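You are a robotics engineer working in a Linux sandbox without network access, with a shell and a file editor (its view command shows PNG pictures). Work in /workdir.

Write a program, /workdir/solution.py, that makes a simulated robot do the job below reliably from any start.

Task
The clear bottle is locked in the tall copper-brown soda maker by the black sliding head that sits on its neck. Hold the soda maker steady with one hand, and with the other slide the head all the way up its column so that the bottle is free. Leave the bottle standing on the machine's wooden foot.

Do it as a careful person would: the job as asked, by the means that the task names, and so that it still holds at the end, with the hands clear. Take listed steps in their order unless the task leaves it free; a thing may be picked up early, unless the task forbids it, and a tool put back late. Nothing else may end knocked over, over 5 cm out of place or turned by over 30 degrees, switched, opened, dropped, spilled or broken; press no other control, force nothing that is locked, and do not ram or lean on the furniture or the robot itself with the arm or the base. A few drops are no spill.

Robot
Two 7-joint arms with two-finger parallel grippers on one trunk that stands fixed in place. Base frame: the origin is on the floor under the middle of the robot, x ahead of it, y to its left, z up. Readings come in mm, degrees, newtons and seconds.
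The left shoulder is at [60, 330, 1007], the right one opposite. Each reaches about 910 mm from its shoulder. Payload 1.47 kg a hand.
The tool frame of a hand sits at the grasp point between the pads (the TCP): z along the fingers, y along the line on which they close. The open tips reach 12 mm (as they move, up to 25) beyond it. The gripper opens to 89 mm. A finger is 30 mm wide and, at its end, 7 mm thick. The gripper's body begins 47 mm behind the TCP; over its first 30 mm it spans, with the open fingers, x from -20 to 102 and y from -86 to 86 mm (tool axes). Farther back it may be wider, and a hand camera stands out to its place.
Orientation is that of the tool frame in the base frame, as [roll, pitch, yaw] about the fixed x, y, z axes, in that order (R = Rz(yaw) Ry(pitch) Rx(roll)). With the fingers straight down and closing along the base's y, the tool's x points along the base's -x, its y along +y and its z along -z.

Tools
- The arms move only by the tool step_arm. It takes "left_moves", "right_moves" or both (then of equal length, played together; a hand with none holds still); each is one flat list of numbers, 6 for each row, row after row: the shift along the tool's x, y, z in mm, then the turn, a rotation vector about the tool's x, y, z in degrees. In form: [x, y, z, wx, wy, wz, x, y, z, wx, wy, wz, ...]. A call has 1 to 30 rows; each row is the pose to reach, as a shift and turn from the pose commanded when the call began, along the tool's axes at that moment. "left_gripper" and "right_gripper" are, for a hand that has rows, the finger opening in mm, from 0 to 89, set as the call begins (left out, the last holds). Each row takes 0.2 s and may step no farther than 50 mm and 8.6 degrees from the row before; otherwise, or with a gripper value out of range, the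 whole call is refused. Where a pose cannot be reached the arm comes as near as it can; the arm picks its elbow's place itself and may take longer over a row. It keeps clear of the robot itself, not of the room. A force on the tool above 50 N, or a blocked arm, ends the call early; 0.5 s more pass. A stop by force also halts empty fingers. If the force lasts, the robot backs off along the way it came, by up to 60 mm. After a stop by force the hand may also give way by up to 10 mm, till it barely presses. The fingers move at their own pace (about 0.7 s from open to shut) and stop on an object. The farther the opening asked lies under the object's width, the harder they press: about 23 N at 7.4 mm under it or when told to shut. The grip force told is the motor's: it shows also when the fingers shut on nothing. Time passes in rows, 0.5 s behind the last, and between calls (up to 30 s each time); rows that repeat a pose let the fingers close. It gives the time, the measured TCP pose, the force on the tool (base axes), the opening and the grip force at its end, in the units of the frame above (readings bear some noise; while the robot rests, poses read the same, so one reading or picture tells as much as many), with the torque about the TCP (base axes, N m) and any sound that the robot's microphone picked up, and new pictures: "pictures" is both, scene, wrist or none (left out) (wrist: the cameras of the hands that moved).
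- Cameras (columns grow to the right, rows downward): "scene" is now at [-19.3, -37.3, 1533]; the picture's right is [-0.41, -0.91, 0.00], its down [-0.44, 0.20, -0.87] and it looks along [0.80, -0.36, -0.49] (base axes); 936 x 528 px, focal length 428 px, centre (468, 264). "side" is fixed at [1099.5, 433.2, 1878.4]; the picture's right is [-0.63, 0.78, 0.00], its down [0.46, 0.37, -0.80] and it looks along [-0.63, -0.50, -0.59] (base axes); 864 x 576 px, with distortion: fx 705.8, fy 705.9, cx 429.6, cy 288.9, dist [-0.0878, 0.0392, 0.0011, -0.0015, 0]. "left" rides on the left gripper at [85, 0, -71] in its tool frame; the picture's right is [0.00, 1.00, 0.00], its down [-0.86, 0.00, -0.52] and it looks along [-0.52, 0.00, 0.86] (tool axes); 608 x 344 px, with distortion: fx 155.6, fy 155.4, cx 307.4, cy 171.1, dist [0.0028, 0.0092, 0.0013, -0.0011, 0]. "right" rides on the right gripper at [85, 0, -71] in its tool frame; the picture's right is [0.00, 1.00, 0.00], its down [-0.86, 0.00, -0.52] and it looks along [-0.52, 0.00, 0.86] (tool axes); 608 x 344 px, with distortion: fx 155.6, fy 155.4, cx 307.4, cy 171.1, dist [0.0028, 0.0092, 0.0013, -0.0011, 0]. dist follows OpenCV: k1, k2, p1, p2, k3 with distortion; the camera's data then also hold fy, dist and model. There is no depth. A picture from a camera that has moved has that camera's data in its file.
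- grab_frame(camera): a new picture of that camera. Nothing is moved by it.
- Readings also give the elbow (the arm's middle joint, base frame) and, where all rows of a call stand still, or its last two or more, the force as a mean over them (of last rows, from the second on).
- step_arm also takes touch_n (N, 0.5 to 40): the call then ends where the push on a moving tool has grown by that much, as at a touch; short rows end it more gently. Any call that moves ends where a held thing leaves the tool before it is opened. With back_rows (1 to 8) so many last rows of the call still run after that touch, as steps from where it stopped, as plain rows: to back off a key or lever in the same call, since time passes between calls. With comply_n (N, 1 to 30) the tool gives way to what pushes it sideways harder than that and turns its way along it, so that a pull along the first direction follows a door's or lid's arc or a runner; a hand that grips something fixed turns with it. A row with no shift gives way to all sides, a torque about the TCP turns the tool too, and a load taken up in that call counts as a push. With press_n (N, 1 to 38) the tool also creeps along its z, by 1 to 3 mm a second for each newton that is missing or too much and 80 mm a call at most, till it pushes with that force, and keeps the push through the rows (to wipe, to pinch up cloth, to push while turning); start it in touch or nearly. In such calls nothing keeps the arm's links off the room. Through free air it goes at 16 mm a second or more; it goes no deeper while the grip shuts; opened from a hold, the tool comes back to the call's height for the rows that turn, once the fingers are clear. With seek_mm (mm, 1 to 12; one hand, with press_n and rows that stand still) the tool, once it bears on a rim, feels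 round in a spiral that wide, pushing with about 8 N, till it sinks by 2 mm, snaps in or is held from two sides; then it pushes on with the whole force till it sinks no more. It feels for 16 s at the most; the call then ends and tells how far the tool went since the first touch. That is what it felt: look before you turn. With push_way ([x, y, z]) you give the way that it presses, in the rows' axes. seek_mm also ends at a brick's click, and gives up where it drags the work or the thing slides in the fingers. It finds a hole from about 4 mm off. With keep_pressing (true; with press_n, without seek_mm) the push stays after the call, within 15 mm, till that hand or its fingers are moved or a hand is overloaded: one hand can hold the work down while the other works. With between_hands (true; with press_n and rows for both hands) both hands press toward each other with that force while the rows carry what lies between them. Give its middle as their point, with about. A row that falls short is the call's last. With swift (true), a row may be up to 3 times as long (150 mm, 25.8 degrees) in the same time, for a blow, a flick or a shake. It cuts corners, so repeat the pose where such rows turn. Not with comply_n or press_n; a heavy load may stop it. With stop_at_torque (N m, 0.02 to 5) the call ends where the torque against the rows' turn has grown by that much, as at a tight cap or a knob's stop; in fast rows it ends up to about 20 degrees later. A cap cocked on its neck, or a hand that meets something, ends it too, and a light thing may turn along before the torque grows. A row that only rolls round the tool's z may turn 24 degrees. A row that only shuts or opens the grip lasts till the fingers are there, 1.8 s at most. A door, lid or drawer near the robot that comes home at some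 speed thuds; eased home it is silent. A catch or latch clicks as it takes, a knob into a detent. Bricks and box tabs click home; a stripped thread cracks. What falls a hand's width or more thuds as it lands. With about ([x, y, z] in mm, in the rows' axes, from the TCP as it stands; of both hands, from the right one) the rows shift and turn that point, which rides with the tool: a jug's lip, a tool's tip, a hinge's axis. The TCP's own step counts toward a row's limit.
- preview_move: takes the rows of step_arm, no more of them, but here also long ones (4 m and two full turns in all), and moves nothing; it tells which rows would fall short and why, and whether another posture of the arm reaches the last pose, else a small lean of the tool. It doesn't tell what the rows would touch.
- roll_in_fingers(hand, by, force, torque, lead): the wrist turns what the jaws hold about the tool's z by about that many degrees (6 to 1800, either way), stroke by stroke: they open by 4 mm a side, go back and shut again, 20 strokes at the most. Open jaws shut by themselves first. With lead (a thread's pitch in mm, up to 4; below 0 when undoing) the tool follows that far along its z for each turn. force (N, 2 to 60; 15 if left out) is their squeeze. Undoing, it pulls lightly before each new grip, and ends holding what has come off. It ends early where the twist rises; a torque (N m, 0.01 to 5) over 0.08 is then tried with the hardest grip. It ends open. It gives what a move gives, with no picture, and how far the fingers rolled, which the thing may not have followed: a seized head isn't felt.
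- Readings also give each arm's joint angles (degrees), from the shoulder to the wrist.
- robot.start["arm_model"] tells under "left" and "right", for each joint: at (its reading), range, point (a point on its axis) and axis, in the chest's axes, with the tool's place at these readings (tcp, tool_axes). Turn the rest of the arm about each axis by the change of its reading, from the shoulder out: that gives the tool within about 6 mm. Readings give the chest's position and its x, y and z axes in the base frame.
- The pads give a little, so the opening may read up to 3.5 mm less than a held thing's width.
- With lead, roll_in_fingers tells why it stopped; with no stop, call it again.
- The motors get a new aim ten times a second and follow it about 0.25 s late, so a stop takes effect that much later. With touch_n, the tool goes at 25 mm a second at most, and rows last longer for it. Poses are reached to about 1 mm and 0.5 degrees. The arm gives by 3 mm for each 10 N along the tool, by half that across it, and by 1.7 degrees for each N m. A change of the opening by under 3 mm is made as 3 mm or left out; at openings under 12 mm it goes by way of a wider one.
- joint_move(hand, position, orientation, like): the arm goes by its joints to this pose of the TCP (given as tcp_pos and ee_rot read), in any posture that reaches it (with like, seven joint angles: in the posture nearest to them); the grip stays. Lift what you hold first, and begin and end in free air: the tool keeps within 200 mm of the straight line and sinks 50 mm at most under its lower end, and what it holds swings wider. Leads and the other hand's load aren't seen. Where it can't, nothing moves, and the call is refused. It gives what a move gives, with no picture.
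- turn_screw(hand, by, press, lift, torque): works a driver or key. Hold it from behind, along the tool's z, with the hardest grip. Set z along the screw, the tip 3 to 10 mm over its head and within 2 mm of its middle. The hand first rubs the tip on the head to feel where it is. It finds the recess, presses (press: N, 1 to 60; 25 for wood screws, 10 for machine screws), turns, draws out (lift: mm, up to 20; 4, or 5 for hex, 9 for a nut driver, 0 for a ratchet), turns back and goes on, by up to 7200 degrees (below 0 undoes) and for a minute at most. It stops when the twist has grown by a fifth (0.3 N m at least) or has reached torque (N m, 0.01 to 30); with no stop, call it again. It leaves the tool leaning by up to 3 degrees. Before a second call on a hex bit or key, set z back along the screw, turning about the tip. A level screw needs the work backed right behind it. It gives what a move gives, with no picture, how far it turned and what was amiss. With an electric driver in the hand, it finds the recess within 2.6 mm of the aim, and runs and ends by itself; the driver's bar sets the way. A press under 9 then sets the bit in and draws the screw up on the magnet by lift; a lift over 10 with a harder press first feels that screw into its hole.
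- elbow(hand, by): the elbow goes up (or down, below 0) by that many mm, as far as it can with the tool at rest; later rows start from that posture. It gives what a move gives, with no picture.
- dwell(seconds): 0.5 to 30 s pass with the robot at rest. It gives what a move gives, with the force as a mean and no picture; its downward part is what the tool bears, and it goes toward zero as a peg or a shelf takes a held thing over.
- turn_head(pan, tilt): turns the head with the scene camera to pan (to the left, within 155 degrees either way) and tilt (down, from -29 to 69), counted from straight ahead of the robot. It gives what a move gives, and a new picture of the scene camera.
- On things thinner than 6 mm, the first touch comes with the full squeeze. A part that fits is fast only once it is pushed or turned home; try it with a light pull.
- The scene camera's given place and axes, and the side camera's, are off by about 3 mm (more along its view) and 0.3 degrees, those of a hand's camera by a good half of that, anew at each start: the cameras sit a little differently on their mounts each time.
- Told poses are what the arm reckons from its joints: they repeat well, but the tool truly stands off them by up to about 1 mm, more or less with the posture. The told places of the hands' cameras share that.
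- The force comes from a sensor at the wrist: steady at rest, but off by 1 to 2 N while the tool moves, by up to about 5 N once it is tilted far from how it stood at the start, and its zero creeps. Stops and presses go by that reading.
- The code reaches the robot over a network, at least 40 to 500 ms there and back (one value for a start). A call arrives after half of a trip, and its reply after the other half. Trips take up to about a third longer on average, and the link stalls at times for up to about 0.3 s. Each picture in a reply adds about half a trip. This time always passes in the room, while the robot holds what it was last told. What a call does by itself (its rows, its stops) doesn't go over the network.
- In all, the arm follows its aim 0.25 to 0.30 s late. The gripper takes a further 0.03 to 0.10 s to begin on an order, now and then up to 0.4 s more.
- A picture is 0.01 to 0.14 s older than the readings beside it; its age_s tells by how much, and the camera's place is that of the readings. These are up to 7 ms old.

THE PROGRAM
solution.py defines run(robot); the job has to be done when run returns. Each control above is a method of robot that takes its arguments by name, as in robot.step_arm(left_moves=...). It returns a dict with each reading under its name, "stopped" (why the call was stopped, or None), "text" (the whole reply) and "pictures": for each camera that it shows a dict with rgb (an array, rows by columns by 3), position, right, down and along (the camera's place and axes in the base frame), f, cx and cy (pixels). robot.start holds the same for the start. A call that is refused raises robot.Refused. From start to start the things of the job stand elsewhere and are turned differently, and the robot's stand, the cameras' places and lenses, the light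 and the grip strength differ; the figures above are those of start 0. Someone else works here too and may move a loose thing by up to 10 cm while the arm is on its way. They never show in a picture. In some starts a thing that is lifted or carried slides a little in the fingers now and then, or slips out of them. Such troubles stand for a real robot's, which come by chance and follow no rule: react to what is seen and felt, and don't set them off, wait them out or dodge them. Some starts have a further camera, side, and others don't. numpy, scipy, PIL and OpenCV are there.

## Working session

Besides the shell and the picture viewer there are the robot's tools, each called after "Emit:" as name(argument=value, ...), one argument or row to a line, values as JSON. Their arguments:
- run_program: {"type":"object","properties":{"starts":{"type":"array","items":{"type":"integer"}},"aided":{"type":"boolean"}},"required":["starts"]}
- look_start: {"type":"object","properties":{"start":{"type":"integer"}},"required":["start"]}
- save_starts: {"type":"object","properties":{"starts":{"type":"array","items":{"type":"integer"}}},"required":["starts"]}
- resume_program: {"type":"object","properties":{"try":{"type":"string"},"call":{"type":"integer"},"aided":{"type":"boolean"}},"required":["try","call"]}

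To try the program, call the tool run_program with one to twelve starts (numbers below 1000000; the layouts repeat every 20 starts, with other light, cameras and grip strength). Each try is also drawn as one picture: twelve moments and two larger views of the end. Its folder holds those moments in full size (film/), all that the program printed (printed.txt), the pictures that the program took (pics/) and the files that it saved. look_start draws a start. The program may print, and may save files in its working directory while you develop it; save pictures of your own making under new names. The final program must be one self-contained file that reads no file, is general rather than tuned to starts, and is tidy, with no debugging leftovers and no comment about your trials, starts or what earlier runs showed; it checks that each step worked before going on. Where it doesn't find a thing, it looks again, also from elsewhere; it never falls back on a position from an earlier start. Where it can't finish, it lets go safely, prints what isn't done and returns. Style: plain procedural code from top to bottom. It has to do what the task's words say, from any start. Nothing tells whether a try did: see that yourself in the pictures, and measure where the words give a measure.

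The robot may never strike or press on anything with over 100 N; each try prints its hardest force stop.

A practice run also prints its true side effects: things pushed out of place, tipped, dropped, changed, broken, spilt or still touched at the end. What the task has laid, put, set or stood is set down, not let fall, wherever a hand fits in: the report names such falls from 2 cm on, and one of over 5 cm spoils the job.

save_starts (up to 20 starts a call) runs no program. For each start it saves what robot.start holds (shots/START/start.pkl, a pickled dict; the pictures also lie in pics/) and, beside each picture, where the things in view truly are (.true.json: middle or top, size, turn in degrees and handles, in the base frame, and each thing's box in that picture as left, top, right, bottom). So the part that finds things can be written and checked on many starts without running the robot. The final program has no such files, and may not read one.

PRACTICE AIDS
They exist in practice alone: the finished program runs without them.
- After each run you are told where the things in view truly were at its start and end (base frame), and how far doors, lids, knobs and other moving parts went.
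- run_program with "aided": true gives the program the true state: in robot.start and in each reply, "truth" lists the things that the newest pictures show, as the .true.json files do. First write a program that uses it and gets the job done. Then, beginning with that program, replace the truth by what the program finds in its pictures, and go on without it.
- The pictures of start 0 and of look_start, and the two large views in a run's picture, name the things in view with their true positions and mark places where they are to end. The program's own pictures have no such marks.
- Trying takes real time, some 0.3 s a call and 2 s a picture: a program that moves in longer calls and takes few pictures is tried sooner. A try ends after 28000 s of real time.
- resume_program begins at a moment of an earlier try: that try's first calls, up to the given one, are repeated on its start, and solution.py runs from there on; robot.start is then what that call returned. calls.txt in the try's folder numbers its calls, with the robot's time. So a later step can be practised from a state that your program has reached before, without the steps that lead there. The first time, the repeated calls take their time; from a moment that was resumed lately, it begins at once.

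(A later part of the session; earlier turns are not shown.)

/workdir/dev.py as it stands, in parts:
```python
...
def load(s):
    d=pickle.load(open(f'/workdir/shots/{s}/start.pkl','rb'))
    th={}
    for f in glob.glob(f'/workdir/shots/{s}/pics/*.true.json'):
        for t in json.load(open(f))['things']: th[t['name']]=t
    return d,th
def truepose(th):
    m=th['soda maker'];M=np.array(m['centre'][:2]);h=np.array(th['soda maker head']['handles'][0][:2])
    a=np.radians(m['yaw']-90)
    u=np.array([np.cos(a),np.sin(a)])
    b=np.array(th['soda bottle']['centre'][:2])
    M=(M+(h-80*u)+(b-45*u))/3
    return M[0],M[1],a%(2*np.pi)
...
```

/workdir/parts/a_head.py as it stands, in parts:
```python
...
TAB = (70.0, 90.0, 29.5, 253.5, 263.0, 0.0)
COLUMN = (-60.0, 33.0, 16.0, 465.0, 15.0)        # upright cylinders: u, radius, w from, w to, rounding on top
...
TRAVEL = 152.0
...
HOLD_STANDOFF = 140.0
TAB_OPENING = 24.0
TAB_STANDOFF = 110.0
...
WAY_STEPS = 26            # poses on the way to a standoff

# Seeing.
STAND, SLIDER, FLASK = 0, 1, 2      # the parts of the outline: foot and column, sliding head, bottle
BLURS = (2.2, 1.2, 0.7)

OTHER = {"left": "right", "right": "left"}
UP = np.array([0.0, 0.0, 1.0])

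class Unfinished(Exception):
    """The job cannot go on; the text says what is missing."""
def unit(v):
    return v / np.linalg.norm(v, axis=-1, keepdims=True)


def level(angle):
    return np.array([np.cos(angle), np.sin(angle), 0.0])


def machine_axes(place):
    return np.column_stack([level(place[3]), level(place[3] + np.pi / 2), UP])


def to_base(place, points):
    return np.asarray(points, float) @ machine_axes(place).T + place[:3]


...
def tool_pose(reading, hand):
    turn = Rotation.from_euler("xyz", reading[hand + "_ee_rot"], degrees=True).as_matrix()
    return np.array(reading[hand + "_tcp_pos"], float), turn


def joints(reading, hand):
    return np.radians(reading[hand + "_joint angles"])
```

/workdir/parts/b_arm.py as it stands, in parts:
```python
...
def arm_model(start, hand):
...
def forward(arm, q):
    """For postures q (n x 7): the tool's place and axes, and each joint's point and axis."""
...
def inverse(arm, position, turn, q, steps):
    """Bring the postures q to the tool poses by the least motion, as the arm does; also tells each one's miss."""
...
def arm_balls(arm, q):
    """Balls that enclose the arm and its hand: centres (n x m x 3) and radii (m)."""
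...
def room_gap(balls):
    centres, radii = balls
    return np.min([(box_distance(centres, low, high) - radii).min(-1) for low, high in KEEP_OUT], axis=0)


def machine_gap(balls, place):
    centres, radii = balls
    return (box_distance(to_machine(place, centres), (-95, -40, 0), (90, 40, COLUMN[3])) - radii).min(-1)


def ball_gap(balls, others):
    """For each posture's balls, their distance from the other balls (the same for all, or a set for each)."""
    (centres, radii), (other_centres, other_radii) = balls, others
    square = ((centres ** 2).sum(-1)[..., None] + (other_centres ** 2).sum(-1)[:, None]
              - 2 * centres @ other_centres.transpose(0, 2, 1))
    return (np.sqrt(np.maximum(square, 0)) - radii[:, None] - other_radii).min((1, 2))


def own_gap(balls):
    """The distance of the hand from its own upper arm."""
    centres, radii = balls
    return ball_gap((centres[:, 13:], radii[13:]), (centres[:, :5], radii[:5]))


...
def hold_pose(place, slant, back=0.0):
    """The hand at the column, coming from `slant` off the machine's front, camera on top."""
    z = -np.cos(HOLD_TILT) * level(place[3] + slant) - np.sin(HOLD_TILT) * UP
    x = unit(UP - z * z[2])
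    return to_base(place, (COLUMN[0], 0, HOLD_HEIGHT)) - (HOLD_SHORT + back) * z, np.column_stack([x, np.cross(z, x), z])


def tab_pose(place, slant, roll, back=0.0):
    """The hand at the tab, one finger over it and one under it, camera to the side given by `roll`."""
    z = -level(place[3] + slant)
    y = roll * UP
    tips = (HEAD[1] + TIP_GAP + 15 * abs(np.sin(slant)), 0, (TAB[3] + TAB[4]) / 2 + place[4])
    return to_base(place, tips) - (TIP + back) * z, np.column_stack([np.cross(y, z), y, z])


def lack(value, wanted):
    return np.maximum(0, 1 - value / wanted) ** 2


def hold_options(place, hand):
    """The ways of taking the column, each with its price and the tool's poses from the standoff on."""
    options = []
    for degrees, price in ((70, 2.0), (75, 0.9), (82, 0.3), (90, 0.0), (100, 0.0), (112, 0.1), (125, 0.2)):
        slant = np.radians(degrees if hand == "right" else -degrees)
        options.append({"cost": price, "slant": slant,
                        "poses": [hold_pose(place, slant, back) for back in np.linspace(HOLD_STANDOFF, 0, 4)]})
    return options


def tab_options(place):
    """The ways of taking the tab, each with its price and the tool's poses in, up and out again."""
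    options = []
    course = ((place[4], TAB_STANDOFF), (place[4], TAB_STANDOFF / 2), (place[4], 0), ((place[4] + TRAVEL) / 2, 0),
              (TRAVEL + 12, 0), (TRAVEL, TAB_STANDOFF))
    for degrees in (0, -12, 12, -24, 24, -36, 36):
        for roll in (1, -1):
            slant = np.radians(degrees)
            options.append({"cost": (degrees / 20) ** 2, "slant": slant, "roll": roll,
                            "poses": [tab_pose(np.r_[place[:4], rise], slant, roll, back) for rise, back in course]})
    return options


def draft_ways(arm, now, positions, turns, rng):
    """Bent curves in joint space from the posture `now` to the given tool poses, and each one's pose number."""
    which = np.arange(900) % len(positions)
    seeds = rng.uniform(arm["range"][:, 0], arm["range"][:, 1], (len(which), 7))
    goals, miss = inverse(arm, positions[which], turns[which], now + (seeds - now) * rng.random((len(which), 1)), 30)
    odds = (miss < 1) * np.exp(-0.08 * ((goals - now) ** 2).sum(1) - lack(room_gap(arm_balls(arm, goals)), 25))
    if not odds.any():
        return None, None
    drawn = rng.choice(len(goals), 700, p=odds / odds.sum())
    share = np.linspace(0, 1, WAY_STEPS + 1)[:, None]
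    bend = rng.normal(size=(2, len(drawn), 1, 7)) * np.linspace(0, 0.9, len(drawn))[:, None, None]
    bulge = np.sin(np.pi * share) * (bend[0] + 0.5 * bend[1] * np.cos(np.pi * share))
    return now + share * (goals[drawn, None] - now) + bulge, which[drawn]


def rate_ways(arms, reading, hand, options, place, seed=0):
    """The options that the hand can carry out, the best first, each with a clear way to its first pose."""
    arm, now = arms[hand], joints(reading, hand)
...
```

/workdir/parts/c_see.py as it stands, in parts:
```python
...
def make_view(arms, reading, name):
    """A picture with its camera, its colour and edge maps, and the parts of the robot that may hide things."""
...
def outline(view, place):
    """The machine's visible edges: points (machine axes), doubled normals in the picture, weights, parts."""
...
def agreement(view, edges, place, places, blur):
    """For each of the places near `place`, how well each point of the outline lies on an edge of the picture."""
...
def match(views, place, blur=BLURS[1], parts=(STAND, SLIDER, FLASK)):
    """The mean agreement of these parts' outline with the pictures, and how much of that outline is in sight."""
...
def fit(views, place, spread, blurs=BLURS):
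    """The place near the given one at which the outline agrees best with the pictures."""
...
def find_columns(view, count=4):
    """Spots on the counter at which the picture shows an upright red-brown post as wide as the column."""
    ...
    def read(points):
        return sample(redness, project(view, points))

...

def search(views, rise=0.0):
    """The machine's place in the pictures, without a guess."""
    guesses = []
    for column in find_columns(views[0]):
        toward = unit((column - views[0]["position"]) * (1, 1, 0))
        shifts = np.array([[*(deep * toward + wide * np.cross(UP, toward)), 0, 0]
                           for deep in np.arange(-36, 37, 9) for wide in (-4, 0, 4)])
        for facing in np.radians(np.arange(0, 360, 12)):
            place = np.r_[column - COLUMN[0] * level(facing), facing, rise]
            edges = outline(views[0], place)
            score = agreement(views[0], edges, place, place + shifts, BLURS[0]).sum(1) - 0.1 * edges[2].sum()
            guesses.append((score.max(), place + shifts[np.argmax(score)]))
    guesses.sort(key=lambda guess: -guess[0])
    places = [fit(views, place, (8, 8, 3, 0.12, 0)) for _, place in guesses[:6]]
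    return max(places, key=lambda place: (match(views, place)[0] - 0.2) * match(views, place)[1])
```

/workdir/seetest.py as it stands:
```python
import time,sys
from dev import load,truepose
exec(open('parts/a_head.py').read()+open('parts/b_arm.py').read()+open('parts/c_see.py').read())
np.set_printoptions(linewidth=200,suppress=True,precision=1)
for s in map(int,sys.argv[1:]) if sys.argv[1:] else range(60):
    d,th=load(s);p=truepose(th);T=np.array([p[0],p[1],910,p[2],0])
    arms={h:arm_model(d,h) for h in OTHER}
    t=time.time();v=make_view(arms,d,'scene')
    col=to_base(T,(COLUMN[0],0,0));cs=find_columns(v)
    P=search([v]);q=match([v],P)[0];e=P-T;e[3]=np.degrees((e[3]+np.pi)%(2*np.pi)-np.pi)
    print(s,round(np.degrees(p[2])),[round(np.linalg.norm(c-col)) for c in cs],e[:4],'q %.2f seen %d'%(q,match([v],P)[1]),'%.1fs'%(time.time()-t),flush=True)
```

```bash
cd /workdir && python - <<'E'
s=open('parts/b_arm.py').read()
a=s.index('def hold_options')
s=s[:a]+'''def hold_options(place, hand):
    """The ways of taking the column, each with its price and the tool's poses from the standoff on."""
    options = []
    for degrees, price in ((70, 2.0), (75, 0.9), (82, 0.3), (90, 0.0), (100, 0.0), (112, 0.1), (125, 0.2)):
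        for standoff, extra in ((HOLD_STANDOFF, 0.0), (0.65 * HOLD_STANDOFF, 1.0)):
            slant = np.radians(degrees if hand == "right" else -degrees)
            options.append({"price": price + extra, "slant": slant, "standoff": standoff,
                            "poses": [hold_pose(place, slant, back) for back in np.linspace(standoff, 0, 4)]})
    return options


def tab_options(place):
    """The ways of taking the tab, each with its price and the tool's poses in, up and out again."""
    options = []
    course = ((place[4], TAB_STANDOFF), (place[4], TAB_STANDOFF / 2), (place[4], 0), ((place[4] + TRAVEL) / 2, 0),
              (TRAVEL + 10, 0), (TRAVEL, TAB_STANDOFF))
    for degrees in (0, -12, 12, -24, 24, -36, 36):
        for roll in (1, -1):
            slant = np.radians(degrees)
            options.append({"price": (degrees / 20) ** 2, "slant": slant, "roll": roll,
                            "poses": [tab_pose(np.r_[place[:4], rise], slant, roll, back) for rise, back in course]})
    return options


def follow(arm, q, positions, turns, steps):
    """The postures that the arm takes from q on while its tool is led through the poses, and the worst miss."""
    course, worst = [q], np.zeros(len(q))
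    for k in range(1, positions.shape[1]):
        q, miss = inverse(arm, positions[:, k], turns[:, k], q, steps)
        course.append(q)
        worst = np.maximum(worst, miss)
    return np.stack(course, 1), worst


def measure(arm, course, others, place):
    """For each posture of each course: its gaps, its reach to spare, its joints' margin and its elbow's height."""
    q = course.reshape(-1, 7)
    balls, points = arm_balls(arm, q), forward(arm, q)[2]
    full = np.linalg.norm(np.diff(arm["point"][[1, 3, 4]], axis=0), axis=1).sum()
    values = {"room": room_gap(balls), "machine": machine_gap(balls, place), "other": ball_gap(balls, others),
              "own": own_gap(balls), "spare": full - np.linalg.norm(points[:, 4] - points[:, 1], axis=-1),
              "margin": np.minimum(q - arm["range"][:, 0], arm["range"][:, 1] - q).min(1),
              "elbow": points[:, 3, 2] - (points[:, 1, 2] + points[:, 4, 2]) / 2}
    return {name: value.reshape(course.shape[:2]) for name, value in values.items()}


def work_cost(arm, q, positions, turns, others, place):
    """How badly the postures q at the first pose serve for the work through the poses; and the last postures."""
    course, miss = follow(arm, q, positions, turns, 6)
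    least = {name: value.min(1) for name, value in measure(arm, course, others, place).items()}
    cost = (3 * lack(least["room"], 25) + 3 * lack(least["other"], 60) + 3 * lack(least["own"], 50)
            + 6 * lack(least["spare"], 50) + 6 * lack(least["margin"], 0.5) + lack(least["elbow"], 120))
    return np.where((miss < 1.5) & (least["room"] > -8) & (least["other"] > 0), cost, np.inf), course[:, -1]


def way_cost(arm, course, others, place):
    """How badly the courses serve as ways: long, cramped, or nearer to things than at their ends."""
    values = measure(arm, course, others, place)
    ramp = 6 * np.arange(course.shape[1]) - 6
    short = np.zeros(len(course))
    for name, wanted, weight in (("room", 45, 1), ("machine", 110, 0.5), ("other", 70, 1), ("own", 50, 1)):
        gap = values[name]
        needed = np.minimum(wanted, np.minimum(gap[:, :1] + ramp, gap[:, -1:] + ramp[::-1]))
        short = np.maximum(short, weight * (needed - gap).max(1))
    strides = np.abs(np.diff(course, axis=1)).max(2)
    cost = ((short / 12) ** 2 + 3 * lack(values["margin"][:, 3:].min(1), 0.3) + 2 * lack(values["spare"].min(1), 40)
            + 0.2 * strides.sum(1) + 2 * (strides ** 2).sum(1))
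    return np.where(short < 25, cost, np.inf)


def choose_way(arms, reading, hand, options, place, seed=0):
    """The best of the options that the hand can carry out, with a clear way to its first pose; or None.

    Ways are drawn as bent curves in joint space. Only their tool poses can be commanded, and the arm picks
    its elbow's place itself, so each is judged by the postures that the arm would really take along it.
    """
    arm, now, rng = arms[hand], joints(reading, hand), np.random.default_rng(seed)
    others = arm_balls(arms[OTHER[hand]], joints(reading, OTHER[hand])[None])
    positions, turns = (np.array([[pose[i] for pose in option["poses"]] for option in options]) for i in (0, 1))
    prices = np.array([option["price"] for option in options])

    which = np.arange(1000) % len(options)
    seeds = now + (rng.uniform(*arm["range"].T, (len(which), 7)) - now) * rng.random((len(which), 1))
    goals, miss = inverse(arm, positions[which, 0], turns[which, 0], seeds, 30)
    cost = work_cost(arm, goals, positions[which], turns[which], others, place)[0] + prices[which]
    odds = (miss < 1) * np.exp(-cost / 3 - 0.05 * ((goals - now) ** 2).sum(1))
    if not odds.any():
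        return None
    drawn = rng.choice(len(goals), 600, p=odds / odds.sum())
    goals, which = goals[drawn, None], which[drawn]
    bends = rng.normal(size=(len(drawn), 2, 7)) * np.linspace(0, 0.9, len(drawn))[:, None, None]

    share = np.linspace(0, 1, WAY_STEPS + 1)[:, None]
    shapes = np.hstack([np.sin(np.pi * share), np.sin(2 * np.pi * share) / 4])
    best = None
    for _ in range(3):
        curves = now + share * (goals - now) + shapes @ bends
        tcp, tool = forward(arm, curves.reshape(-1, 7))[:2]
        tcp, tool = tcp.reshape(len(curves), -1, 3), tool.reshape(len(curves), -1, 3, 3)
        course, miss = follow(arm, curves[:, 0], tcp, tool, 2)
        cost, last = work_cost(arm, course[:, -1], positions[which], turns[which], others, place)
        cost += way_cost(arm, course, others, place) + prices[which] + np.where(miss < 8, miss / 4, np.inf)
        order = np.argsort(cost)
        if cost[order[0]] < (best["cost"] if best else np.inf):
            i = order[0]
            best = {**options[which[i]], "cost": cost[i], "way": (tcp[i], tool[i]), "course": course[i], "last": last[i]}
        drawn = order[np.arange(250) % 16]
        goals, which, bends = goals[drawn], which[drawn], bends[drawn] + 0.2 * rng.normal(size=(len(drawn), 2, 7))
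    return best


def choose_hold(arms, reading, place):
    """The hand that takes the column and its plan, such that the other hand is left a good way to the tab."""
    for seed in range(3):
        choices = []
        for hand, lifter in OTHER.items():
            hold = choose_way(arms, reading, hand, hold_options(place, hand), place, seed)
            if hold:
                holding = {**reading, hand + "_joint angles": np.degrees(hold["last"])}
                lift = choose_way(arms, holding, lifter, tab_options(place), place, seed)
                if lift:
                    choices.append((hold["cost"] + lift["cost"], hand, hold))
        if choices:
            return min(choices, key=lambda choice: choice[0])[1:]
    raise Unfinished("the hands cannot reach both the column and the tab")
'''
open('parts/b_arm.py','w').write(s)
E
cat > plantest.py <<'E'
import time,sys
from dev import load,truepose
exec(open('parts/a_head.py').read()+open('parts/b_arm.py').read())
np.set_printoptions(linewidth=200,suppress=True)
def info(arms,d,h,w,place):
    arm=arms[h];o=arm_balls(arms[OTHER[h]],joints(d,OTHER[h])[None])
    c,_=follow(arm,w['course'][-1:],*(np.array([[p[i] for p in w['poses']]]) for i in (0,1)),6)
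    m={k:v.min() for k,v in measure(arm,c,o,place).items()};n={k:v.min() for k,v in measure(arm,w['course'][None],o,place).items()}
    return '%s c%.1f sl%d so%d room%d spare%d marg%d oth%d (way mach%d marg%d len%d)'%(h[0],w['cost'],np.degrees(w['slant']).round(),w.get('standoff',0),m['room'],m['spare'],np.degrees(m['margin']),m['other'],n['machine'],np.degrees(n['margin']),np.linalg.norm(np.diff(w['way'][0],axis=0),axis=1).sum())
for s in map(int,sys.argv[1:]) if sys.argv[1:] else range(20):
    d,th=load(s%60);p=truepose(th);place=np.array([p[0],p[1],910,p[2],0])
    if s>=60:
        g=np.random.default_rng(s);place[:3]+=level(g.uniform(0,6.3))*100
    arms={h:arm_model(d,h) for h in OTHER}
    t=time.time()
    try: h,hold=choose_hold(arms,d,place)
    except Unfinished as e: print(s,place[:2].round(),round(np.degrees(p[2])),e,flush=True);continue
    t1=time.time()-t
    r={**d,h+'_joint angles':np.degrees(hold['last'])}
    L=choose_way(arms,r,OTHER[h],tab_options(place),place)
    print(s,place[:2].round(),round(np.degrees(p[2])),info(arms,d,h,hold,place),'|',L and info(arms,r,OTHER[h],L,place),'%.1f %.1f'%(t1,time.time()-t-t1),flush=True)
E
export OMP_NUM_THREADS=1 OPENBLAS_NUM_THREADS=1; (python plantest.py $(seq 0 19) 37 57 29 49 31 51 27 47 > /tmp/s1.txt 2>&1 & python plantest.py $(seq 60 89) > /tmp/s2.txt 2>&1; wait); cat /tmp/s1.txt /tmp/s2.txt
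```

```text
0 [ 748. -217.] 152 r c4.0 sl90 so140 room7 spare52 marg72 oth545 (way mach81 marg18 len619) | l c1.7 sl-12 so0 room36 spare52 marg49 oth76 (way mach98 marg32 len1186) 5.5 3.0
1 [ 739. -113.] 171 r c3.1 sl75 so140 room7 spare58 marg27 oth553 (way mach64 marg23 len593) | l c1.3 sl0 so0 room57 spare74 marg56 oth52 (way mach98 marg41 len644) 5.7 2.6
2 [617. -37.] 157 r c2.0 sl90 so140 room7 spare157 marg46 oth423 (way mach81 marg23 len449) | l c1.2 sl0 so0 room64 spare195 marg28 oth74 (way mach98 marg28 len448) 10.3 3.1
3 [782. -13.] 165 r c5.3 sl75 so140 room7 spare23 marg56 oth379 (way mach64 marg23 len588) | l c1.2 sl0 so0 room18 spare73 marg24 oth52 (way mach95 marg33 len896) 5.4 2.7
4 [664. -79.] 102 r c1.2 sl90 so140 room21 spare250 marg30 oth387 (way mach81 marg23 len943) | l c0.8 sl0 so0 room49 spare83 marg37 oth74 (way mach97 marg41 len608) 5.5 2.5
5 [630. -68.] 251 l c1.1 sl-100 so140 room32 spare219 marg34 oth299 (way mach78 marg24 len522) | r c0.8 sl0 so0 room63 spare137 marg61 oth75 (way mach98 marg23 len611) 4.8 2.8
6 [728. -76.] 151 r c2.0 sl90 so140 room7 spare87 marg31 oth522 (way mach81 marg23 len439) | l c1.2 sl12 so0 room61 spare90 marg27 oth76 (way mach98 marg31 len879) 6.1 3.4
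7 [ 609. -162.] 197 l c2.7 sl-100 so140 room7 spare62 marg67 oth221 (way mach78 marg31 len1019) | r c2.8 sl-12 so0 room69 spare245 marg19 oth77 (way mach98 marg18 len703) 12.0 2.8
8 [618. -23.] 183 r c2.3 sl82 so140 room7 spare96 marg31 oth406 (way mach73 marg23 len512) | l c1.2 sl0 so0 room66 spare156 marg49 oth63 (way mach98 marg27 len494) 10.2 2.5
9 [ 739. -193.] 181 r c6.7 sl70 so140 room7 spare33 marg63 oth537 (way mach57 marg18 len879) | l c2.8 sl-12 so0 room56 spare31 marg62 oth50 (way mach98 marg32 len564) 5.7 3.2
10 [753. -84.] 141 r c2.1 sl90 so140 room7 spare92 marg29 oth534 (way mach81 marg23 len472) | l c1.4 sl0 so0 room27 spare69 marg43 oth74 (way mach97 marg41 len1380) 5.7 3.0
11 [ 683. -132.] 196 l c4.1 sl-82 so91 room7 spare51 marg65 oth227 (way mach26 marg32 len981) | r c1.6 sl-12 so0 room63 spare191 marg31 oth63 (way mach98 marg18 len814) 10.6 3.0
12 [ 668. -134.] 224 l c2.7 sl-100 so140 room7 spare93 marg58 oth191 (way mach78 marg32 len737) | r c1.4 sl0 so0 room63 spare195 marg35 oth75 (way mach97 marg18 len520) 5.2 2.6
13 [724. -63.] 142 r c2.1 sl100 so140 room7 spare91 marg32 oth515 (way mach78 marg23 len589) | l c1.4 sl0 so0 room47 spare102 marg40 oth75 (way mach97 marg41 len915) 5.4 2.5
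14 [674. -44.] 157 r c2.0 sl90 so140 room7 spare114 marg37 oth467 (way mach81 marg21 len641) | l c1.2 sl0 so0 room63 spare151 marg27 oth74 (way mach98 marg33 len668) 10.6 2.9
15 [ 771. -122.] 129 r c2.1 sl100 so140 room7 spare92 marg34 oth571 (way mach78 marg23 len473) | l c2.4 sl0 so0 room9 spare58 marg44 oth75 (way mach94 marg41 len1053) 5.4 2.7
16 [ 707. -119.] 133 r c2.0 sl100 so140 room7 spare133 marg46 oth535 (way mach78 marg23 len434) | l c1.3 sl0 so0 room23 spare134 marg26 oth75 (way mach97 marg21 len756) 5.5 2.5
17 [ 711. -240.] 187 r c10.7 sl70 so91 room-1 spare21 marg32 oth456 (way mach12 marg36 len734) | l c5.1 sl-24 so0 room63 spare24 marg38 oth53 (way mach93 marg15 len1331) 5.3 2.7
18 [701. -92.] 141 r c2.0 sl100 so140 room7 spare118 marg42 oth521 (way mach78 marg23 len494) | l c1.4 sl0 so0 room48 spare115 marg38 oth75 (way mach98 marg38 len528) 5.7 2.6
19 [707. -89.] 166 r c2.2 sl90 so140 room7 spare54 marg28 oth522 (way mach81 marg23 len474) | l c1.3 sl0 so0 room63 spare107 marg47 oth74 (way mach98 marg41 len571) 5.2 2.9
37 [ 711. -240.] 187 r c10.7 sl70 so91 room-1 spare21 marg32 oth456 (way mach12 marg36 len734) | l c4.9 sl-24 so0 room26 spare23 marg29 oth53 (way mach85 marg15 len711) 5.2 2.6
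57 [ 711. -240.] 187 r c9.0 sl70 so91 room7 spare17 marg52 oth365 (way mach12 marg22 len537) | l c7.7 sl-36 so0 room22 spare35 marg32 oth8 (way mach82 marg21 len993) 5.4 2.7
29 [ 739. -193.] 181 r c6.7 sl70 so140 room7 spare33 marg63 oth537 (way mach57 marg18 len881) | l c2.8 sl-12 so0 room51 spare32 marg62 oth50 (way mach98 marg32 len674) 5.3 2.8
49 [ 739. -193.] 181 r c6.7 sl70 so140 room7 spare33 marg63 oth537 (way mach57 marg18 len879) | l c2.8 sl-12 so0 room44 spare32 marg62 oth50 (way mach96 marg32 len779) 5.8 2.5
31 [ 683. -132.] 196 l c4.2 sl-82 so140 room7 spare53 marg54 oth204 (way mach65 marg25 len1095) | r c1.6 sl-12 so0 room63 spare191 marg31 oth63 (way mach98 marg18 len822) 10.5 2.6
51 [ 683. -132.] 196 l c4.1 sl-82 so91 room7 spare52 marg63 oth223 (way mach26 marg31 len986) | r c1.6 sl-12 so0 room63 spare187 marg32 oth63 (way mach98 marg18 len622) 9.3 2.6
27 [ 609. -162.] 197 r c3.9 sl75 so140 room7 spare37 marg42 oth448 (way mach64 marg33 len532) | l c2.2 sl-12 so0 room69 spare53 marg51 oth57 (way mach98 marg15 len817) 11.0 2.8
47 [ 609. -162.] 197 l c2.7 sl-100 so140 room7 spare62 marg67 oth221 (way mach78 marg28 len846) | r c2.5 sl-12 so0 room69 spare246 marg19 oth77 (way mach98 marg17 len614) 11.4 3.0
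60 [ 703. -128.] 152 r c3.9 sl90 so140 room7 spare114 marg46 oth480 (way mach81 marg18 len787) | l c1.7 sl12 so0 room63 spare99 marg46 oth76 (way mach98 marg32 len553) 5.5 2.9
61 [668. -42.] 171 r c2.2 sl90 so140 room7 spare69 marg27 oth460 (way mach81 marg23 len456) | l c1.2 sl0 so0 room63 spare148 marg43 oth74 (way mach98 marg41 len658) 10.3 2.9
62 [ 540. -101.] 157 r c0.4 sl90 so140 room63 spare233 marg52 oth429 (way mach81 marg23 len508) | l c1.2 sl0 so0 room87 spare202 marg29 oth74 (way mach98 marg29 len748) 11.8 2.6
63 [689. -51.] 165 r c2.1 sl90 so140 room7 spare73 marg28 oth481 (way mach81 marg23 len459) | l c1.2 sl0 so0 room63 spare140 marg40 oth74 (way mach98 marg28 len830) 10.3 2.2
64 [ 758. -112.] 102 r c2.3 sl125 so140 room7 spare123 marg41 oth546 (way mach79 marg23 len570) | l c3.8 sl24 so0 room9 spare55 marg50 oth89 (way mach90 marg37 len1135) 4.9 2.7
65 [725. -39.] 251 l c2.5 sl-125 so140 room7 spare125 marg28 oth427 (way mach79 marg41 len782) | r c1.2 sl0 so0 room16 spare67 marg67 oth86 (way mach97 marg23 len663) 5.0 2.7
66 [ 817. -120.] 151 r c3.7 sl75 so140 room7 spare46 marg21 oth551 (way mach64 marg23 len766) | l c2.6 sl0 so0 room9 spare52 marg50 oth52 (way mach98 marg41 len901) 6.0 3.1
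67 [ 523. -111.] 197 l c0.7 sl-112 so140 room54 spare126 marg28 oth269 (way mach76 marg32 len554) | r c3.1 sl-24 so0 room46 spare275 marg22 oth82 (way mach93 marg18 len528) 10.5 2.9
68 [518. -14.] 183 r c0.5 sl90 so140 room58 spare137 marg44 oth342 (way mach81 marg23 len443) | l c1.6 sl-12 so0 room29 spare225 marg31 oth76 (way mach96 marg29 len526) 9.9 3.1
69 [ 652. -243.] 181 r c5.0 sl75 so140 room7 spare54 marg66 oth537 (way mach64 marg18 len623) | l c2.8 sl-12 so0 room42 spare39 marg66 oth31 (way mach98 marg32 len670) 11.1 2.6
70 [679. -17.] 141 r c2.0 sl100 so140 room7 spare124 marg34 oth450 (way mach78 marg23 len383) | l c1.3 sl0 so0 room37 spare200 marg27 oth75 (way mach98 marg26 len670) 5.4 3.0
71 [680. -32.] 196 l c2.5 sl-90 so140 room7 spare78 marg24 oth424 (way mach81 marg32 len469) | r c1.3 sl-12 so0 room63 spare170 marg39 oth76 (way mach94 marg18 len1034) 10.8 2.8
72 [ 722. -218.] 224 l c4.1 sl-75 so140 room7 spare36 marg64 oth187 (way mach64 marg32 len808) | r c1.5 sl0 so0 room49 spare151 marg50 oth52 (way mach98 marg18 len359) 6.2 2.6
73 [624. -60.] 142 r c2.0 sl90 so140 room8 spare181 marg49 oth438 (way mach81 marg23 len467) | l c1.6 sl-12 so0 room46 spare211 marg26 oth76 (way mach98 marg17 len408) 5.3 2.8
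74 [ 753. -104.] 157 r c2.3 sl90 so140 room7 spare45 marg25 oth565 (way mach81 marg21 len529) | l c1.7 sl12 so0 room42 spare78 marg51 oth76 (way mach98 marg41 len592) 5.8 2.8
75 [794. -25.] 129 r c2.4 sl100 so140 room7 spare56 marg58 oth364 (way mach78 marg23 len740) | l c2.5 sl0 so0 room7 spare73 marg24 oth75 (way mach98 marg41 len753) 5.4 2.5
76 [ 743. -212.] 133 r c2.0 sl100 so140 room7 spare103 marg50 oth628 (way mach78 marg22 len455) | l c1.7 sl0 so0 room28 spare43 marg27 oth75 (way mach98 marg27 len788) 5.7 2.7
77 [ 735. -337.] 187 the hands cannot reach both the column and the tab
78 [613. -44.] 141 r c1.2 sl90 so140 room13 spare187 marg48 oth418 (way mach81 marg23 len488) | l c1.6 sl12 so0 room63 spare195 marg27 oth76 (way mach98 marg27 len533) 6.0 2.7
79 [ 796. -136.] 166 r c4.9 sl70 so140 room7 spare39 marg24 oth580 (way mach57 marg23 len736) | l c2.6 sl-12 so0 room12 spare64 marg54 oth50 (way mach98 marg41 len718) 5.5 3.0
80 [ 741. -317.] 152 r c4.3 sl82 so140 room7 spare62 marg69 oth554 (way mach73 marg18 len592) | l c6.9 sl-12 so0 room30 spare5 marg41 oth68 (way mach98 marg32 len1029) 5.5 2.9
81 [647. -73.] 171 r c4.0 sl90 so140 room7 spare88 marg37 oth404 (way mach81 marg18 len1007) | l c1.3 sl0 so0 room63 spare144 marg45 oth74 (way mach98 marg32 len653) 11.2 3.1
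82 [717. -37.] 157 r c2.1 sl90 so140 room7 spare75 marg26 oth494 (way mach81 marg23 len616) | l c1.5 sl0 so0 room63 spare131 marg24 oth74 (way mach98 marg30 len637) 5.4 3.0
83 [741.  78.] 165 r c3.9 sl75 so140 room7 spare34 marg60 oth335 (way mach64 marg23 len604) | l c1.3 sl0 so0 room53 spare155 marg24 oth52 (way mach98 marg29 len469) 5.6 2.9
84 [ 654. -179.] 102 r c1.0 sl100 so140 room23 spare271 marg28 oth490 (way mach78 marg23 len635) | l c1.0 sl0 so0 room50 spare66 marg55 oth75 (way mach97 marg41 len696) 5.3 2.6
85 [726. -41.] 251 l c2.5 sl-125 so140 room7 spare128 marg29 oth426 (way mach78 marg24 len690) | r c1.8 sl0 so0 room15 spare66 marg77 oth86 (way mach98 marg18 len542) 6.0 3.1
86 [ 654. -143.] 151 r c1.9 sl90 so140 room7 spare153 marg57 oth525 (way mach81 marg23 len438) | l c1.3 sl0 so0 room63 spare121 marg28 oth74 (way mach98 marg30 len670) 5.3 2.4
87 [ 519. -206.] 197 r c1.6 sl75 so140 room31 spare96 marg63 oth462 (way mach64 marg36 len641) | l c3.7 sl-24 so0 room51 spare79 marg58 oth61 (way mach74 marg15 len869) 10.9 2.8
88 [645.  74.] 183 l c2.4 sl-90 so140 room7 spare55 marg34 oth465 (way mach81 marg35 len552) | r c1.4 sl0 so0 room63 spare131 marg53 oth74 (way mach98 marg23 len538) 10.6 2.9
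89 [ 651. -240.] 181 r c5.0 sl75 so140 room7 spare55 marg65 oth520 (way mach64 marg18 len480) | l c3.3 sl-12 so0 room63 spare40 marg66 oth19 (way mach98 marg32 len637) 10.2 2.8
```

```bash
cd /workdir && python - <<'E'
s=open('parts/b_arm.py').read()
a=s.index('def choose_hold')
s=s[:a]+'''def choose_hold(arms, reading, place):
    """The hand that takes the column and its plan, such that the other hand is left a good way to the tab."""
    best = (np.inf, None, None)
    for seed in range(4):
        for hand, lifter in OTHER.items():
            hold = choose_way(arms, reading, hand, hold_options(place, hand), place, seed)
            if hold and hold["cost"] < best[0]:
                holding = {**reading, hand + "_joint angles": np.degrees(hold["last"])}
                lift = choose_way(arms, holding, lifter, tab_options(place), place, seed)
                if lift and hold["cost"] + lift["cost"] < best[0]:
                    best = (hold["cost"] + lift["cost"], hand, hold)
        if best[0] < 10:
            break
    if not best[1]:
        raise Unfinished("the hands cannot reach both the column and the tab")
    return best[1:]
'''
open('parts/b_arm.py','w').write(s)
s=open('parts/c_see.py').read()
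a=s.index('def search')
s=s[:a]+'''def evidence(views, place, blur=BLURS[1], parts=(STAND, SLIDER, FLASK)):
    """How much more of the outline agrees with the pictures than would by chance."""
    mean, seen = match(views, place, blur, parts)
    return (mean - 0.2) * seen


def search(views, rise):
    """The machine's place in the pictures, without a guess."""
    places = []
    for view in views:
        guesses = []
        for column in find_columns(view):
            toward = unit((column - view["position"]) * (1, 1, 0))
            shifts = np.array([[*(deep * toward + wide * np.cross(UP, toward)), 0, 0]
                               for deep in np.arange(-36, 37, 9) for wide in (-4, 0, 4)])
            for facing in np.radians(np.arange(0, 360, 12)):
                place = np.r_[column - COLUMN[0] * level(facing), facing, rise]
                edges = outline(view, place)
                score = agreement(view, edges, place, place + shifts, BLURS[0]).sum(1) - 0.1 * edges[2].sum()
                guesses.append((score.max(), place + shifts[np.argmax(score)]))
        guesses.sort(key=lambda guess: -guess[0])
        places += [fit(views, place, (8, 8, 3, 0.12, 0)) for _, place in guesses[:6]]
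    return max(places, key=lambda place: evidence(views, place))


def find_rise(views, place):
    """The same place, with the head as high as the pictures show it."""
    places = [np.r_[place[:4], rise] for rise in np.arange(0, TRAVEL + 5, 4)]
    place = max(places, key=lambda place: evidence(views, place, BLURS[0], (SLIDER,)))
    return fit(views, place, (2, 2, 2, 0.02, 4))


def convincing(views, place):
    """Whether enough of the machine is in sight, and every picture that shows much of it agrees with the place."""
    matches = [match([view], place) for view in views]
    return sum(seen for _, seen in matches) > 80 and all(mean > AGREES for mean, seen in matches if seen > 50)
'''
open('parts/c_see.py','w').write(s)
s=open('parts/a_head.py').read()
s=s.replace('BLURS = (2.2, 1.2, 0.7)\n','''BLURS = (2.2, 1.2, 0.7)
AGREES = 0.3                        # the least mean agreement of the outline with a picture that shows the machine
''')
s=s.replace('TAB_OPENING = 24.0','TAB_OPENING = 28.0')
open('parts/a_head.py','w').write(s)
E
sed -i 's/P=search(\[v\]);/P=search([v],0);/' seetest.py
cat > parts/d_job.py <<'E'


def face(robot, place):
    """Turn the robot's head so that the whole machine is in the middle of its picture."""
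    toward = place[:3] + COLUMN[3] / 2 * UP - robot.start["pictures"]["scene"]["position"]
    return robot.turn_head(pan=float(np.degrees(np.arctan2(toward[1], toward[0]))),
                           tilt=float(np.degrees(np.arctan2(-toward[2], np.hypot(*toward[:2])))))


def take_views(robot, arms, hands):
    """A reading at rest, and the views of the scene camera and of these hands' cameras."""
    reading = robot.step_arm(pictures="both", **{hand + "_moves": [0.0] * 6 for hand in hands})
    return reading, [make_view(arms, reading, name) for name in ("scene", *hands)]


def look_around(robot, arms, rise):
    """Search for the machine with the head turned this way and that, and with the hands' cameras."""
    for pan, tilt in ((0, 28), (-30, 28), (30, 28), (-15, 38), (15, 20), (-60, 28), (60, 28)):
        robot.turn_head(pan=pan, tilt=tilt)
        views = take_views(robot, arms, OTHER)[1]
        place = search(views, rise)
        if convincing(views, place):
            face(robot, place)
            return place
    raise Unfinished("the soda maker is not to be seen")


def find_machine(robot, arms):
    """The machine's place at the outset, with the head turned to it."""
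    views = [make_view(arms, robot.start, "scene")]
    place = search(views, 0.0)
    if not convincing(views, place):
        return look_around(robot, arms, 0.0)
    face(robot, place)
    return place


def look(robot, arms, hand, place):
    """A reading, the machine's place as the pictures show it now, and the views; it may have been moved."""
    reading, views = take_views(robot, arms, [hand])
    if match(views, place)[1] < 80:
        return reading, place, views
    found = fit(views, place, (7, 7, 3, 0.05, 0))
    if not convincing(views, found):
        found = search(views, place[4])
    if not convincing(views, found):
        found = look_around(robot, arms, place[4])
    return reading, found, views


def look_closely(robot, arms, hand, place):
    """A reading and the machine's place as this hand's own camera has it."""
    reading, place, views = look(robot, arms, hand, place)
    close = fit(views[1:], place, (3, 3, 2, 0.02, 0), BLURS[1:])
    return reading, close if convincing(views[1:], close) and apart(close, place) < 12 else place


def apart(place, other):
    """How far the column or the tab lies from where it does at the other place."""
    ends = [(COLUMN[0], 0, 0), (TAB[1], 0, 0)]
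    return np.linalg.norm(to_base(place, ends) - to_base(other, ends), axis=1).max()


# ---------------------------------------------------------------- moving the hands

def move(robot, reading, hand, poses, stride, **options):
    """Lead the tool through the poses in straight steps of at most `stride`; it ends where a call is stopped."""
    while poses:
        here, axes = last = tool_pose(reading, hand)
        steps = []
        for position, turn in poses:
            shift, spin = position - last[0], Rotation.from_matrix(last[1].T @ turn).as_rotvec()
            count = int(max(np.linalg.norm(shift) / stride, np.degrees(np.linalg.norm(spin)) / 6) + 0.999) or 1
            steps += [(last[0] + share * shift, last[1] @ Rotation.from_rotvec(share * spin).as_matrix())
                      for share in np.arange(1, count + 1) / count]
            last = position, turn
        rows = [np.r_[(position - here) @ axes, Rotation.from_matrix(axes.T @ turn).as_rotvec(degrees=True)]
                for position, turn in steps[:20]]
        reading = robot.step_arm(**{hand + "_moves": np.ravel(rows).tolist()}, **options)
        poses = [] if reading["stopped"] or miss(reading, hand, steps[:20][-1]) > 25 else steps[20:]
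    return reading


def miss(reading, hand, pose):
    return np.linalg.norm(tool_pose(reading, hand)[0] - pose[0])


def nudge(robot, reading, twists, count):
    """Shift and turn the hands' aims (base axes; mm and degrees) in so many rows, then rest to feel the forces."""
    shares = np.r_[np.arange(1, count + 1) / count, 1, 1]
    return robot.step_arm(**{
        hand + "_moves": np.outer(shares, (np.reshape(twist, (2, 3)) @ tool_pose(reading, hand)[1]).ravel()).ravel().tolist()
        for hand, twist in twists.items()})


def set_fingers(robot, hand, opening):
    return robot.step_arm(**{hand + "_moves": [0.0] * 6, hand + "_gripper": opening})


def draw_back(robot, hand, opening, distance):
    """Open the fingers and take the hand straight back."""
    reading = set_fingers(robot, hand, opening)
    position, turn = tool_pose(reading, hand)
    return move(robot, reading, hand, [(position - distance * turn[:, 2], turn)], 12)


def travel(robot, arms, reading, hand, plan, place, opening):
    """Follow the plan's way with a look at the machine after each leg; also tells whether the plan still holds."""
    poses, found = list(zip(*plan["way"])), place
    for first, last in ((1, 2 * WAY_STEPS // 3), (2 * WAY_STEPS // 3 + 1, WAY_STEPS)):
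        reading = move(robot, reading, hand, poses[first:last + 1], 35, **{hand + "_gripper": opening})
        stopped = reading["stopped"]
        reading, found, _ = look(robot, arms, hand, found)
        meant, real = arm_balls(arms[hand], np.array([plan["course"][last], joints(reading, hand)]))[0]
        if stopped or np.linalg.norm(real - meant, axis=1).max() > 45 or apart(found, place) > 25:
            return reading, found, False
    return reading, found, True


def close_on(robot, arms, reading, hand, place, pose_at, near, widths):
    """From the standoff go in, with a last look from `near`, and shut; tells whether the fingers hold the thing."""
    reading = move(robot, reading, hand, [pose_at(place, near)], 15)
    reading, found = look_closely(robot, arms, hand, place)
    if apart(found, place) > 15:
        return reading, found, False
    reading = move(robot, reading, hand, [pose_at(found, near - 8), pose_at(found, 0)], 4, touch_n=6)
    if miss(reading, hand, pose_at(found, 0)) > 5:
        return reading, found, False
    reading = set_fingers(robot, hand, 0)
    return reading, found, holds(reading, hand, widths)


def holds(reading, hand, widths):
    return widths[0] < reading[hand + "_gripper_width"] < widths[1]


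# ---------------------------------------------------------------- the job

def grip_column(robot, arms, reading, place, engaged):
    """Take the column with whichever hand suits; gives that hand, a reading and the machine's place."""
    for _ in range(6):
        hand, plan = choose_hold(arms, reading, place)
        reading, place, arrived = travel(robot, arms, reading, hand, plan, place, OPEN)
        if not arrived:
            continue
        engaged[hand] = (OPEN, HOLD_RETREAT)
        reading, place, gripped = close_on(robot, arms, reading, hand, place,
                                           lambda at, back: hold_pose(at, plan["slant"], back), 60, COLUMN_WIDTHS)
        if gripped:
            return hand, reading, place
        draw_back(robot, hand, *engaged.pop(hand))
        reading, place, _ = look(robot, arms, hand, place)
    raise Unfinished("no hand got hold of the column")


def pinch_tab(robot, arms, reading, hand, place, engaged):
    """Take the head's tab between the fingers; gives a reading and the machine's place."""
    for seed in range(6):
        plan = choose_way(arms, reading, hand, tab_options(place), place, seed)
        if not plan:
            continue
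        reading, place, arrived = travel(robot, arms, reading, hand, plan, place, TAB_OPENING)
        if not arrived:
            continue
        engaged[hand] = (TAB_RELEASE, TAB_STANDOFF)
        reading, place, pinched = close_on(robot, arms, reading, hand, place,
                                           lambda at, back: tab_pose(at, plan["slant"], plan["roll"], back), 35, TAB_WIDTHS)
        if pinched:
            return reading, place
        draw_back(robot, hand, *engaged.pop(hand))
        reading, place, views = look(robot, arms, hand, place)
        place = find_rise(views, place)
    raise Unfinished("the other hand did not get hold of the head's tab")


def slide_up(robot, reading, holder, lifter, place):
    """Pull the head up to its stop while the holder bears down against the pull.

    Gives the head's rise as the arm has it, and whether the stop was felt. Both hands end nearly unloaded.
    """
    forward_axis, side_axis, _ = machine_axes(place).T
    bear = np.r_[-0.8 * UP + 0.15 * forward_axis, 0.13 * side_axis]    # the holder's aim for each newton downward
    lift = np.r_[UP, 0, 0, 0]
    base = tool_pose(reading, lifter)[0][2] - place[4]
    zero = {hand: reading[hand + "_contact_force"][2] for hand in OTHER}
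    reading = nudge(robot, reading, {holder: LEAST_PRESS * bear}, 5)
    sliding, at_stop = 0.0, False
    for _ in range(40):
        rise = tool_pose(reading, lifter)[0][2] - base
        pull = zero[lifter] - reading[lifter + "_contact_force"][2]
        press = reading[holder + "_contact_force"][2] - zero[holder]
        if not (holds(reading, lifter, TAB_WIDTHS) and holds(reading, holder, COLUMN_WIDTHS)):
            break
        at_stop = rise > TRAVEL - 1.5 and pull > sliding + 6
        if at_stop or pull > MOST_PULL or rise > TRAVEL + 10:
            break
        if rise < TRAVEL - 4:
            sliding = pull
        step = 7.0 if rise < place[4] + 12 else np.clip(TRAVEL - 7 - rise, 2.5, 45)
        more = np.clip(np.clip(pull + 4, LEAST_PRESS, MOST_PRESS) - press, 0, 8)
        reading = nudge(robot, reading, {lifter: step * lift, holder: more * bear}, max(2, int(step / 5)))
    reading = nudge(robot, reading, {lifter: -0.4 * max(pull, 0) * lift, holder: -0.7 * max(press, 0) * bear}, 4)
    return min(rise, TRAVEL), at_stop


def free_bottle(robot, engaged):
    arms = {hand: arm_model(robot.start, hand) for hand in OTHER}
    place = find_machine(robot, arms)
    reading, place, _ = look(robot, arms, "right", place)

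    holder, reading, place = grip_column(robot, arms, reading, place, engaged)
    lifter = OTHER[holder]
    for _ in range(4):
        reading, place = pinch_tab(robot, arms, reading, lifter, place, engaged)
        rise, at_stop = slide_up(robot, reading, holder, lifter, place)
        draw_back(robot, lifter, *engaged.pop(lifter))
        reading, views = take_views(robot, arms, [lifter])
        place = find_rise(views, fit(views, np.r_[place[:4], rise], (5, 5, 2, 0.04, 0)))
        if place[4] > TRAVEL - (6 if at_stop else 2):
            break
        if not holds(reading, holder, COLUMN_WIDTHS):
            raise Unfinished("the column has slipped from the hand, and the head is not all the way up")
    else:
        raise Unfinished(f"the head stands {TRAVEL - place[4]:.0f} mm short of the top")

    draw_back(robot, holder, *engaged.pop(holder))
    reading, views = take_views(robot, arms, OTHER)
    place = find_rise(views, fit(views, place, (5, 5, 2, 0.04, 0)))
    if place[4] < TRAVEL - 6:
        raise Unfinished(f"the head has sunk by {TRAVEL - place[4]:.0f} mm")
    if match(views, place, parts=(FLASK,))[0] < BOTTLE_AGREES:
        raise Unfinished("the head is up, but the bottle is not seen standing on the foot")


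def run(robot):
    engaged = {}    # the hands that are at the machine, each with its opening and distance for letting go
    try:
        free_bottle(robot, engaged)
        print("Done: the head is all the way up and the bottle stands free on the foot.")
    except (Unfinished, robot.Refused) as trouble:
        for hand in reversed(engaged):
            draw_back(robot, hand, *engaged[hand])
        print("Not done:", trouble)
E
python - <<'E'
s=open('/workdir/parts/a_head.py').read()
s=s.replace('TAB_OPENING = 28.0','HOLD_RETREAT = 130.0\nOPEN = 89.0\nCOLUMN_WIDTHS = (58.0, 75.0)      # what the opening reads with the column between the fingers\nTAB_WIDTHS = (6.0, 14.0)\nTAB_OPENING = 28.0\nTAB_RELEASE = 45.0')
s=s.replace('\n# Seeing.','''
# Forces while the head slides, in newtons.
LEAST_PRESS, MOST_PRESS = 15.0, 30.0
MOST_PULL = 42.0

# Seeing.''')
s=s.replace('\nOTHER = {','BOTTLE_AGREES = 0.15\n\nOTHER = {')
open('/workdir/parts/a_head.py','w').write(s)
E
cat > parts/z_dev.py <<'E'


# ======== development wrapper
import pickle,time
np.set_printoptions(linewidth=200,suppress=True,precision=1)
LOG=[];TRUTH={}
def tplace():
    m=TRUTH['soda maker'];a=np.radians(m['yaw']-90)
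    return np.array([m['centre'][0],m['centre'][1],910,a%(2*np.pi),152-TRUTH['soda maker head']['now']])
def perr(p):
    if not TRUTH: return p
    T=tplace();e=p-T;return np.r_[e[:3]@machine_axes(T),np.degrees((e[3]+np.pi)%(2*np.pi)-np.pi),e[4]]
class Spy:
    def __init__(s,r): s.r=r;s.start=r.start;s.Refused=r.Refused
    def __getattr__(s,n):
        f=getattr(s.r,n)
        def g(**k):
            r=f(**k);LOG.append((n,k,r))
            TRUTH.update({t['name']:t for t in r.get('truth',[])})
            m=TRUTH.get('soda maker',{})
            if n=='step_arm' and not r['pictures']:
                print('  t%.0f'%r['clock'],*['%s%s F%s M%s w%.0f'%(h[0],np.round(r[h+'_tcp_pos'],1).tolist(),np.round(r[h+'_contact_force']).astype(int).tolist(),np.round(r[h+'_moment'],1).tolist(),r[h+'_gripper_width']) for h in OTHER if h+'_moves' in k],[int(v) for v in m.get('centre',[])],m.get('tilt'),TRUTH.get('soda maker head',{}).get('now'),(r['stopped'] or '')[:90],[l for l in r['text'].split('\n') if 'sound' in l or 'short' in l] or '')
            return r
        return g
def wrap(name,after):
    f=globals()[name]
    def g(*a,**k):
        o=f(*a,**k);after(o,*a);return o
    globals()[name]=g
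def ms(views,p): return ' '.join('%.2f/%d'%match([v],p) for v in views)
wrap('look',lambda o,*a:print('look',a[2],perr(o[1]),ms(o[2],o[1])))
wrap('look_closely',lambda o,*a:print('close',perr(o[1])))
wrap('search',lambda o,*a:print('SEARCH',perr(o),ms(a[0],o)))
wrap('find_rise',lambda o,*a:print('rise %.1f'%o[4],perr(o),ms(a[0],o),'bottle',['%.2f/%d'%match([v],o,parts=(FLASK,)) for v in a[0]]))
wrap('slide_up',lambda o,*a:print('slide',o))
def _tr(o,robot,arms,r,hand,plan,*a):
    meant, real = arm_balls(arms[hand], np.array([plan["course"][-1], joints(o[0], hand)]))[0]
    print('travel',hand,'cost %.1f slant %d'%(plan['cost'],np.degrees(plan['slant']).round()),plan.get('roll'),plan.get('standoff'),'arrived',o[2],'dev %.0f'%np.linalg.norm(real-meant,axis=1).max())
wrap('travel',_tr)
_run=run
def run(robot):
    TRUTH.update({t['name']:t for t in robot.start.get('truth',[])})
    try: _run(Spy(robot))
    finally: pickle.dump((robot.start,LOG),open('log.pkl','wb'))
E
cat > build.sh <<'E'
#!/bin/sh
cat parts/a_head.py parts/b_arm.py parts/c_see.py parts/d_job.py > solution.py
[ "$1" = dev ] && cat parts/z_dev.py >> solution.py
python -c "import solution"
E
chmod +x build.sh; ./build.sh dev
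```

```text
(no output)
```

Emit:
run_program(
  starts=[14,17],
  aided=true,
)

```text
start 14: the program ran to its end; ended at 125 s after 16 calls; force stops 0; side effects: none; picture: runs/009_start14/film.png
truly, at the start (base frame, mm): soda maker middle [674.0, -44.0, 1144.0], turned -113.0 degrees; soda maker head middle [643.0, -31.0, 1158.0], slid to 152.0 (shut 0.0, open 155.0); soda bottle middle [632.0, -26.0, 1028.0], turned -23.0 degrees; gas button middle [651.0, -34.0, 1189.0], slid to -0.0 (shut 0.0, open 6.0)
truly, at the end (base frame, mm): soda maker middle [674.0, -44.0, 1144.0], turned -113.0 degrees; soda maker head middle [643.0, -31.0, 1158.0], slid to 152.0 (shut 0.0, open 155.0); soda bottle middle [632.0, -26.0, 1028.0], turned -23.0 degrees; gas button middle [651.0, -34.0, 1189.0], slid to -0.0 (shut 0.0, open 6.0)
truly, parts that move: soda maker head slides from 0 (shut) to 155 (open) mm: 152 at the start, 152 to 152 on the way, 152 at the end; gas button slides from 0 (shut) to 6 (open) mm: -0 at the start, -0 to -0 on the way, -0 at the end
SEARCH [-10.   -3.2  -6.5   0.6   0. ] 0.56/287
SEARCH [-3.6 -0.7 -2.2  0.2  0. ] 0.55/287 0.05/162
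SEARCH [3.2 1.4 3.2 0.9 0. ] 0.52/288 0.22/162 0.08/170
SEARCH [-3.7  1.2 -4.   0.7  0. ] 0.57/288 0.19/166 0.06/158
SEARCH [ 6.4 -0.3  4.4  0.4  0. ] 0.56/289 0.24/159 0.08/171
SEARCH [-3.2 -0.2 -3.8  0.7  0. ] 0.55/288 0.18/164 0.06/160
SEARCH [ 1.3 -0.2  2.8  0.9  0. ] 0.54/287 0.25/159 0.07/168
SEARCH [-306.9  431.2   -7.3  139.     0. ] 0.19/83 0.15/82 0.16/51
SEARCH [-276.2  427.     2.2  158.1    0. ] 0.00/0 0.24/78 0.30/40
Not done: the soda maker is not to be seen

start 17: the program ran to its end; ended at 124 s after 16 calls; force stops 0; side effects: none; picture: runs/009_start17/film.png
truly, at the start (base frame, mm): soda maker middle [711.0, -240.0, 1144.0], turned -83.0 degrees; soda maker head middle [678.0, -244.0, 1158.0], slid to 152.0 (shut 0.0, open 155.0); soda bottle middle [667.0, -246.0, 1028.0], turned 7.0 degrees; gas button middle [687.0, -243.0, 1189.0], slid to -0.0 (shut 0.0, open 6.0); sponge middle [670.0, 130.0, 926.0]
truly, at the end (base frame, mm): soda maker middle [711.0, -240.0, 1144.0], turned -83.0 degrees; soda maker head middle [678.0, -244.0, 1158.0], slid to 152.0 (shut 0.0, open 155.0); soda bottle middle [667.0, -246.0, 1028.0], turned 7.0 degrees; gas button middle [687.0, -243.0, 1189.0], slid to -0.0 (shut 0.0, open 6.0); sponge middle [670.0, 130.0, 926.0]
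truly, parts that move: soda maker head slides from 0 (shut) to 155 (open) mm: 152 at the start, 152 to 152 on the way, 152 at the end; gas button slides from 0 (shut) to 6 (open) mm: -0 at the start, -0 to -0 on the way, -0 at the end
SEARCH [-34.3  14.1 -17.6   0.6   0. ] 0.53/290
SEARCH [-1.8  2.2  0.3 -0.5  0. ] 0.52/288 0.27/163
SEARCH [-3.8  2.4 -0.2 -1.   0. ] 0.52/286 0.52/135 0.26/166
SEARCH [-3.6  1.9 -1.6 -0.4  0. ] 0.53/289 0.55/136 0.26/166
SEARCH [-3.8  2.3  0.7 -0.7  0. ] 0.56/294 0.51/135 0.25/164
SEARCH [-4.1  1.3 -1.  -0.6  0. ] 0.53/292 0.54/136 0.26/168
SEARCH [-4.1  3.   0.1 -1.   0. ] 0.54/286 0.51/135 0.25/166
SEARCH [-2.7  1.5 -3.6 -0.5  0. ] 0.54/290 0.56/138 0.22/170
SEARCH [ -4.    2.5 -12.1  -2.1   0. ] 0.00/0 0.49/150 0.25/188
Not done: the soda maker is not to be seen
```

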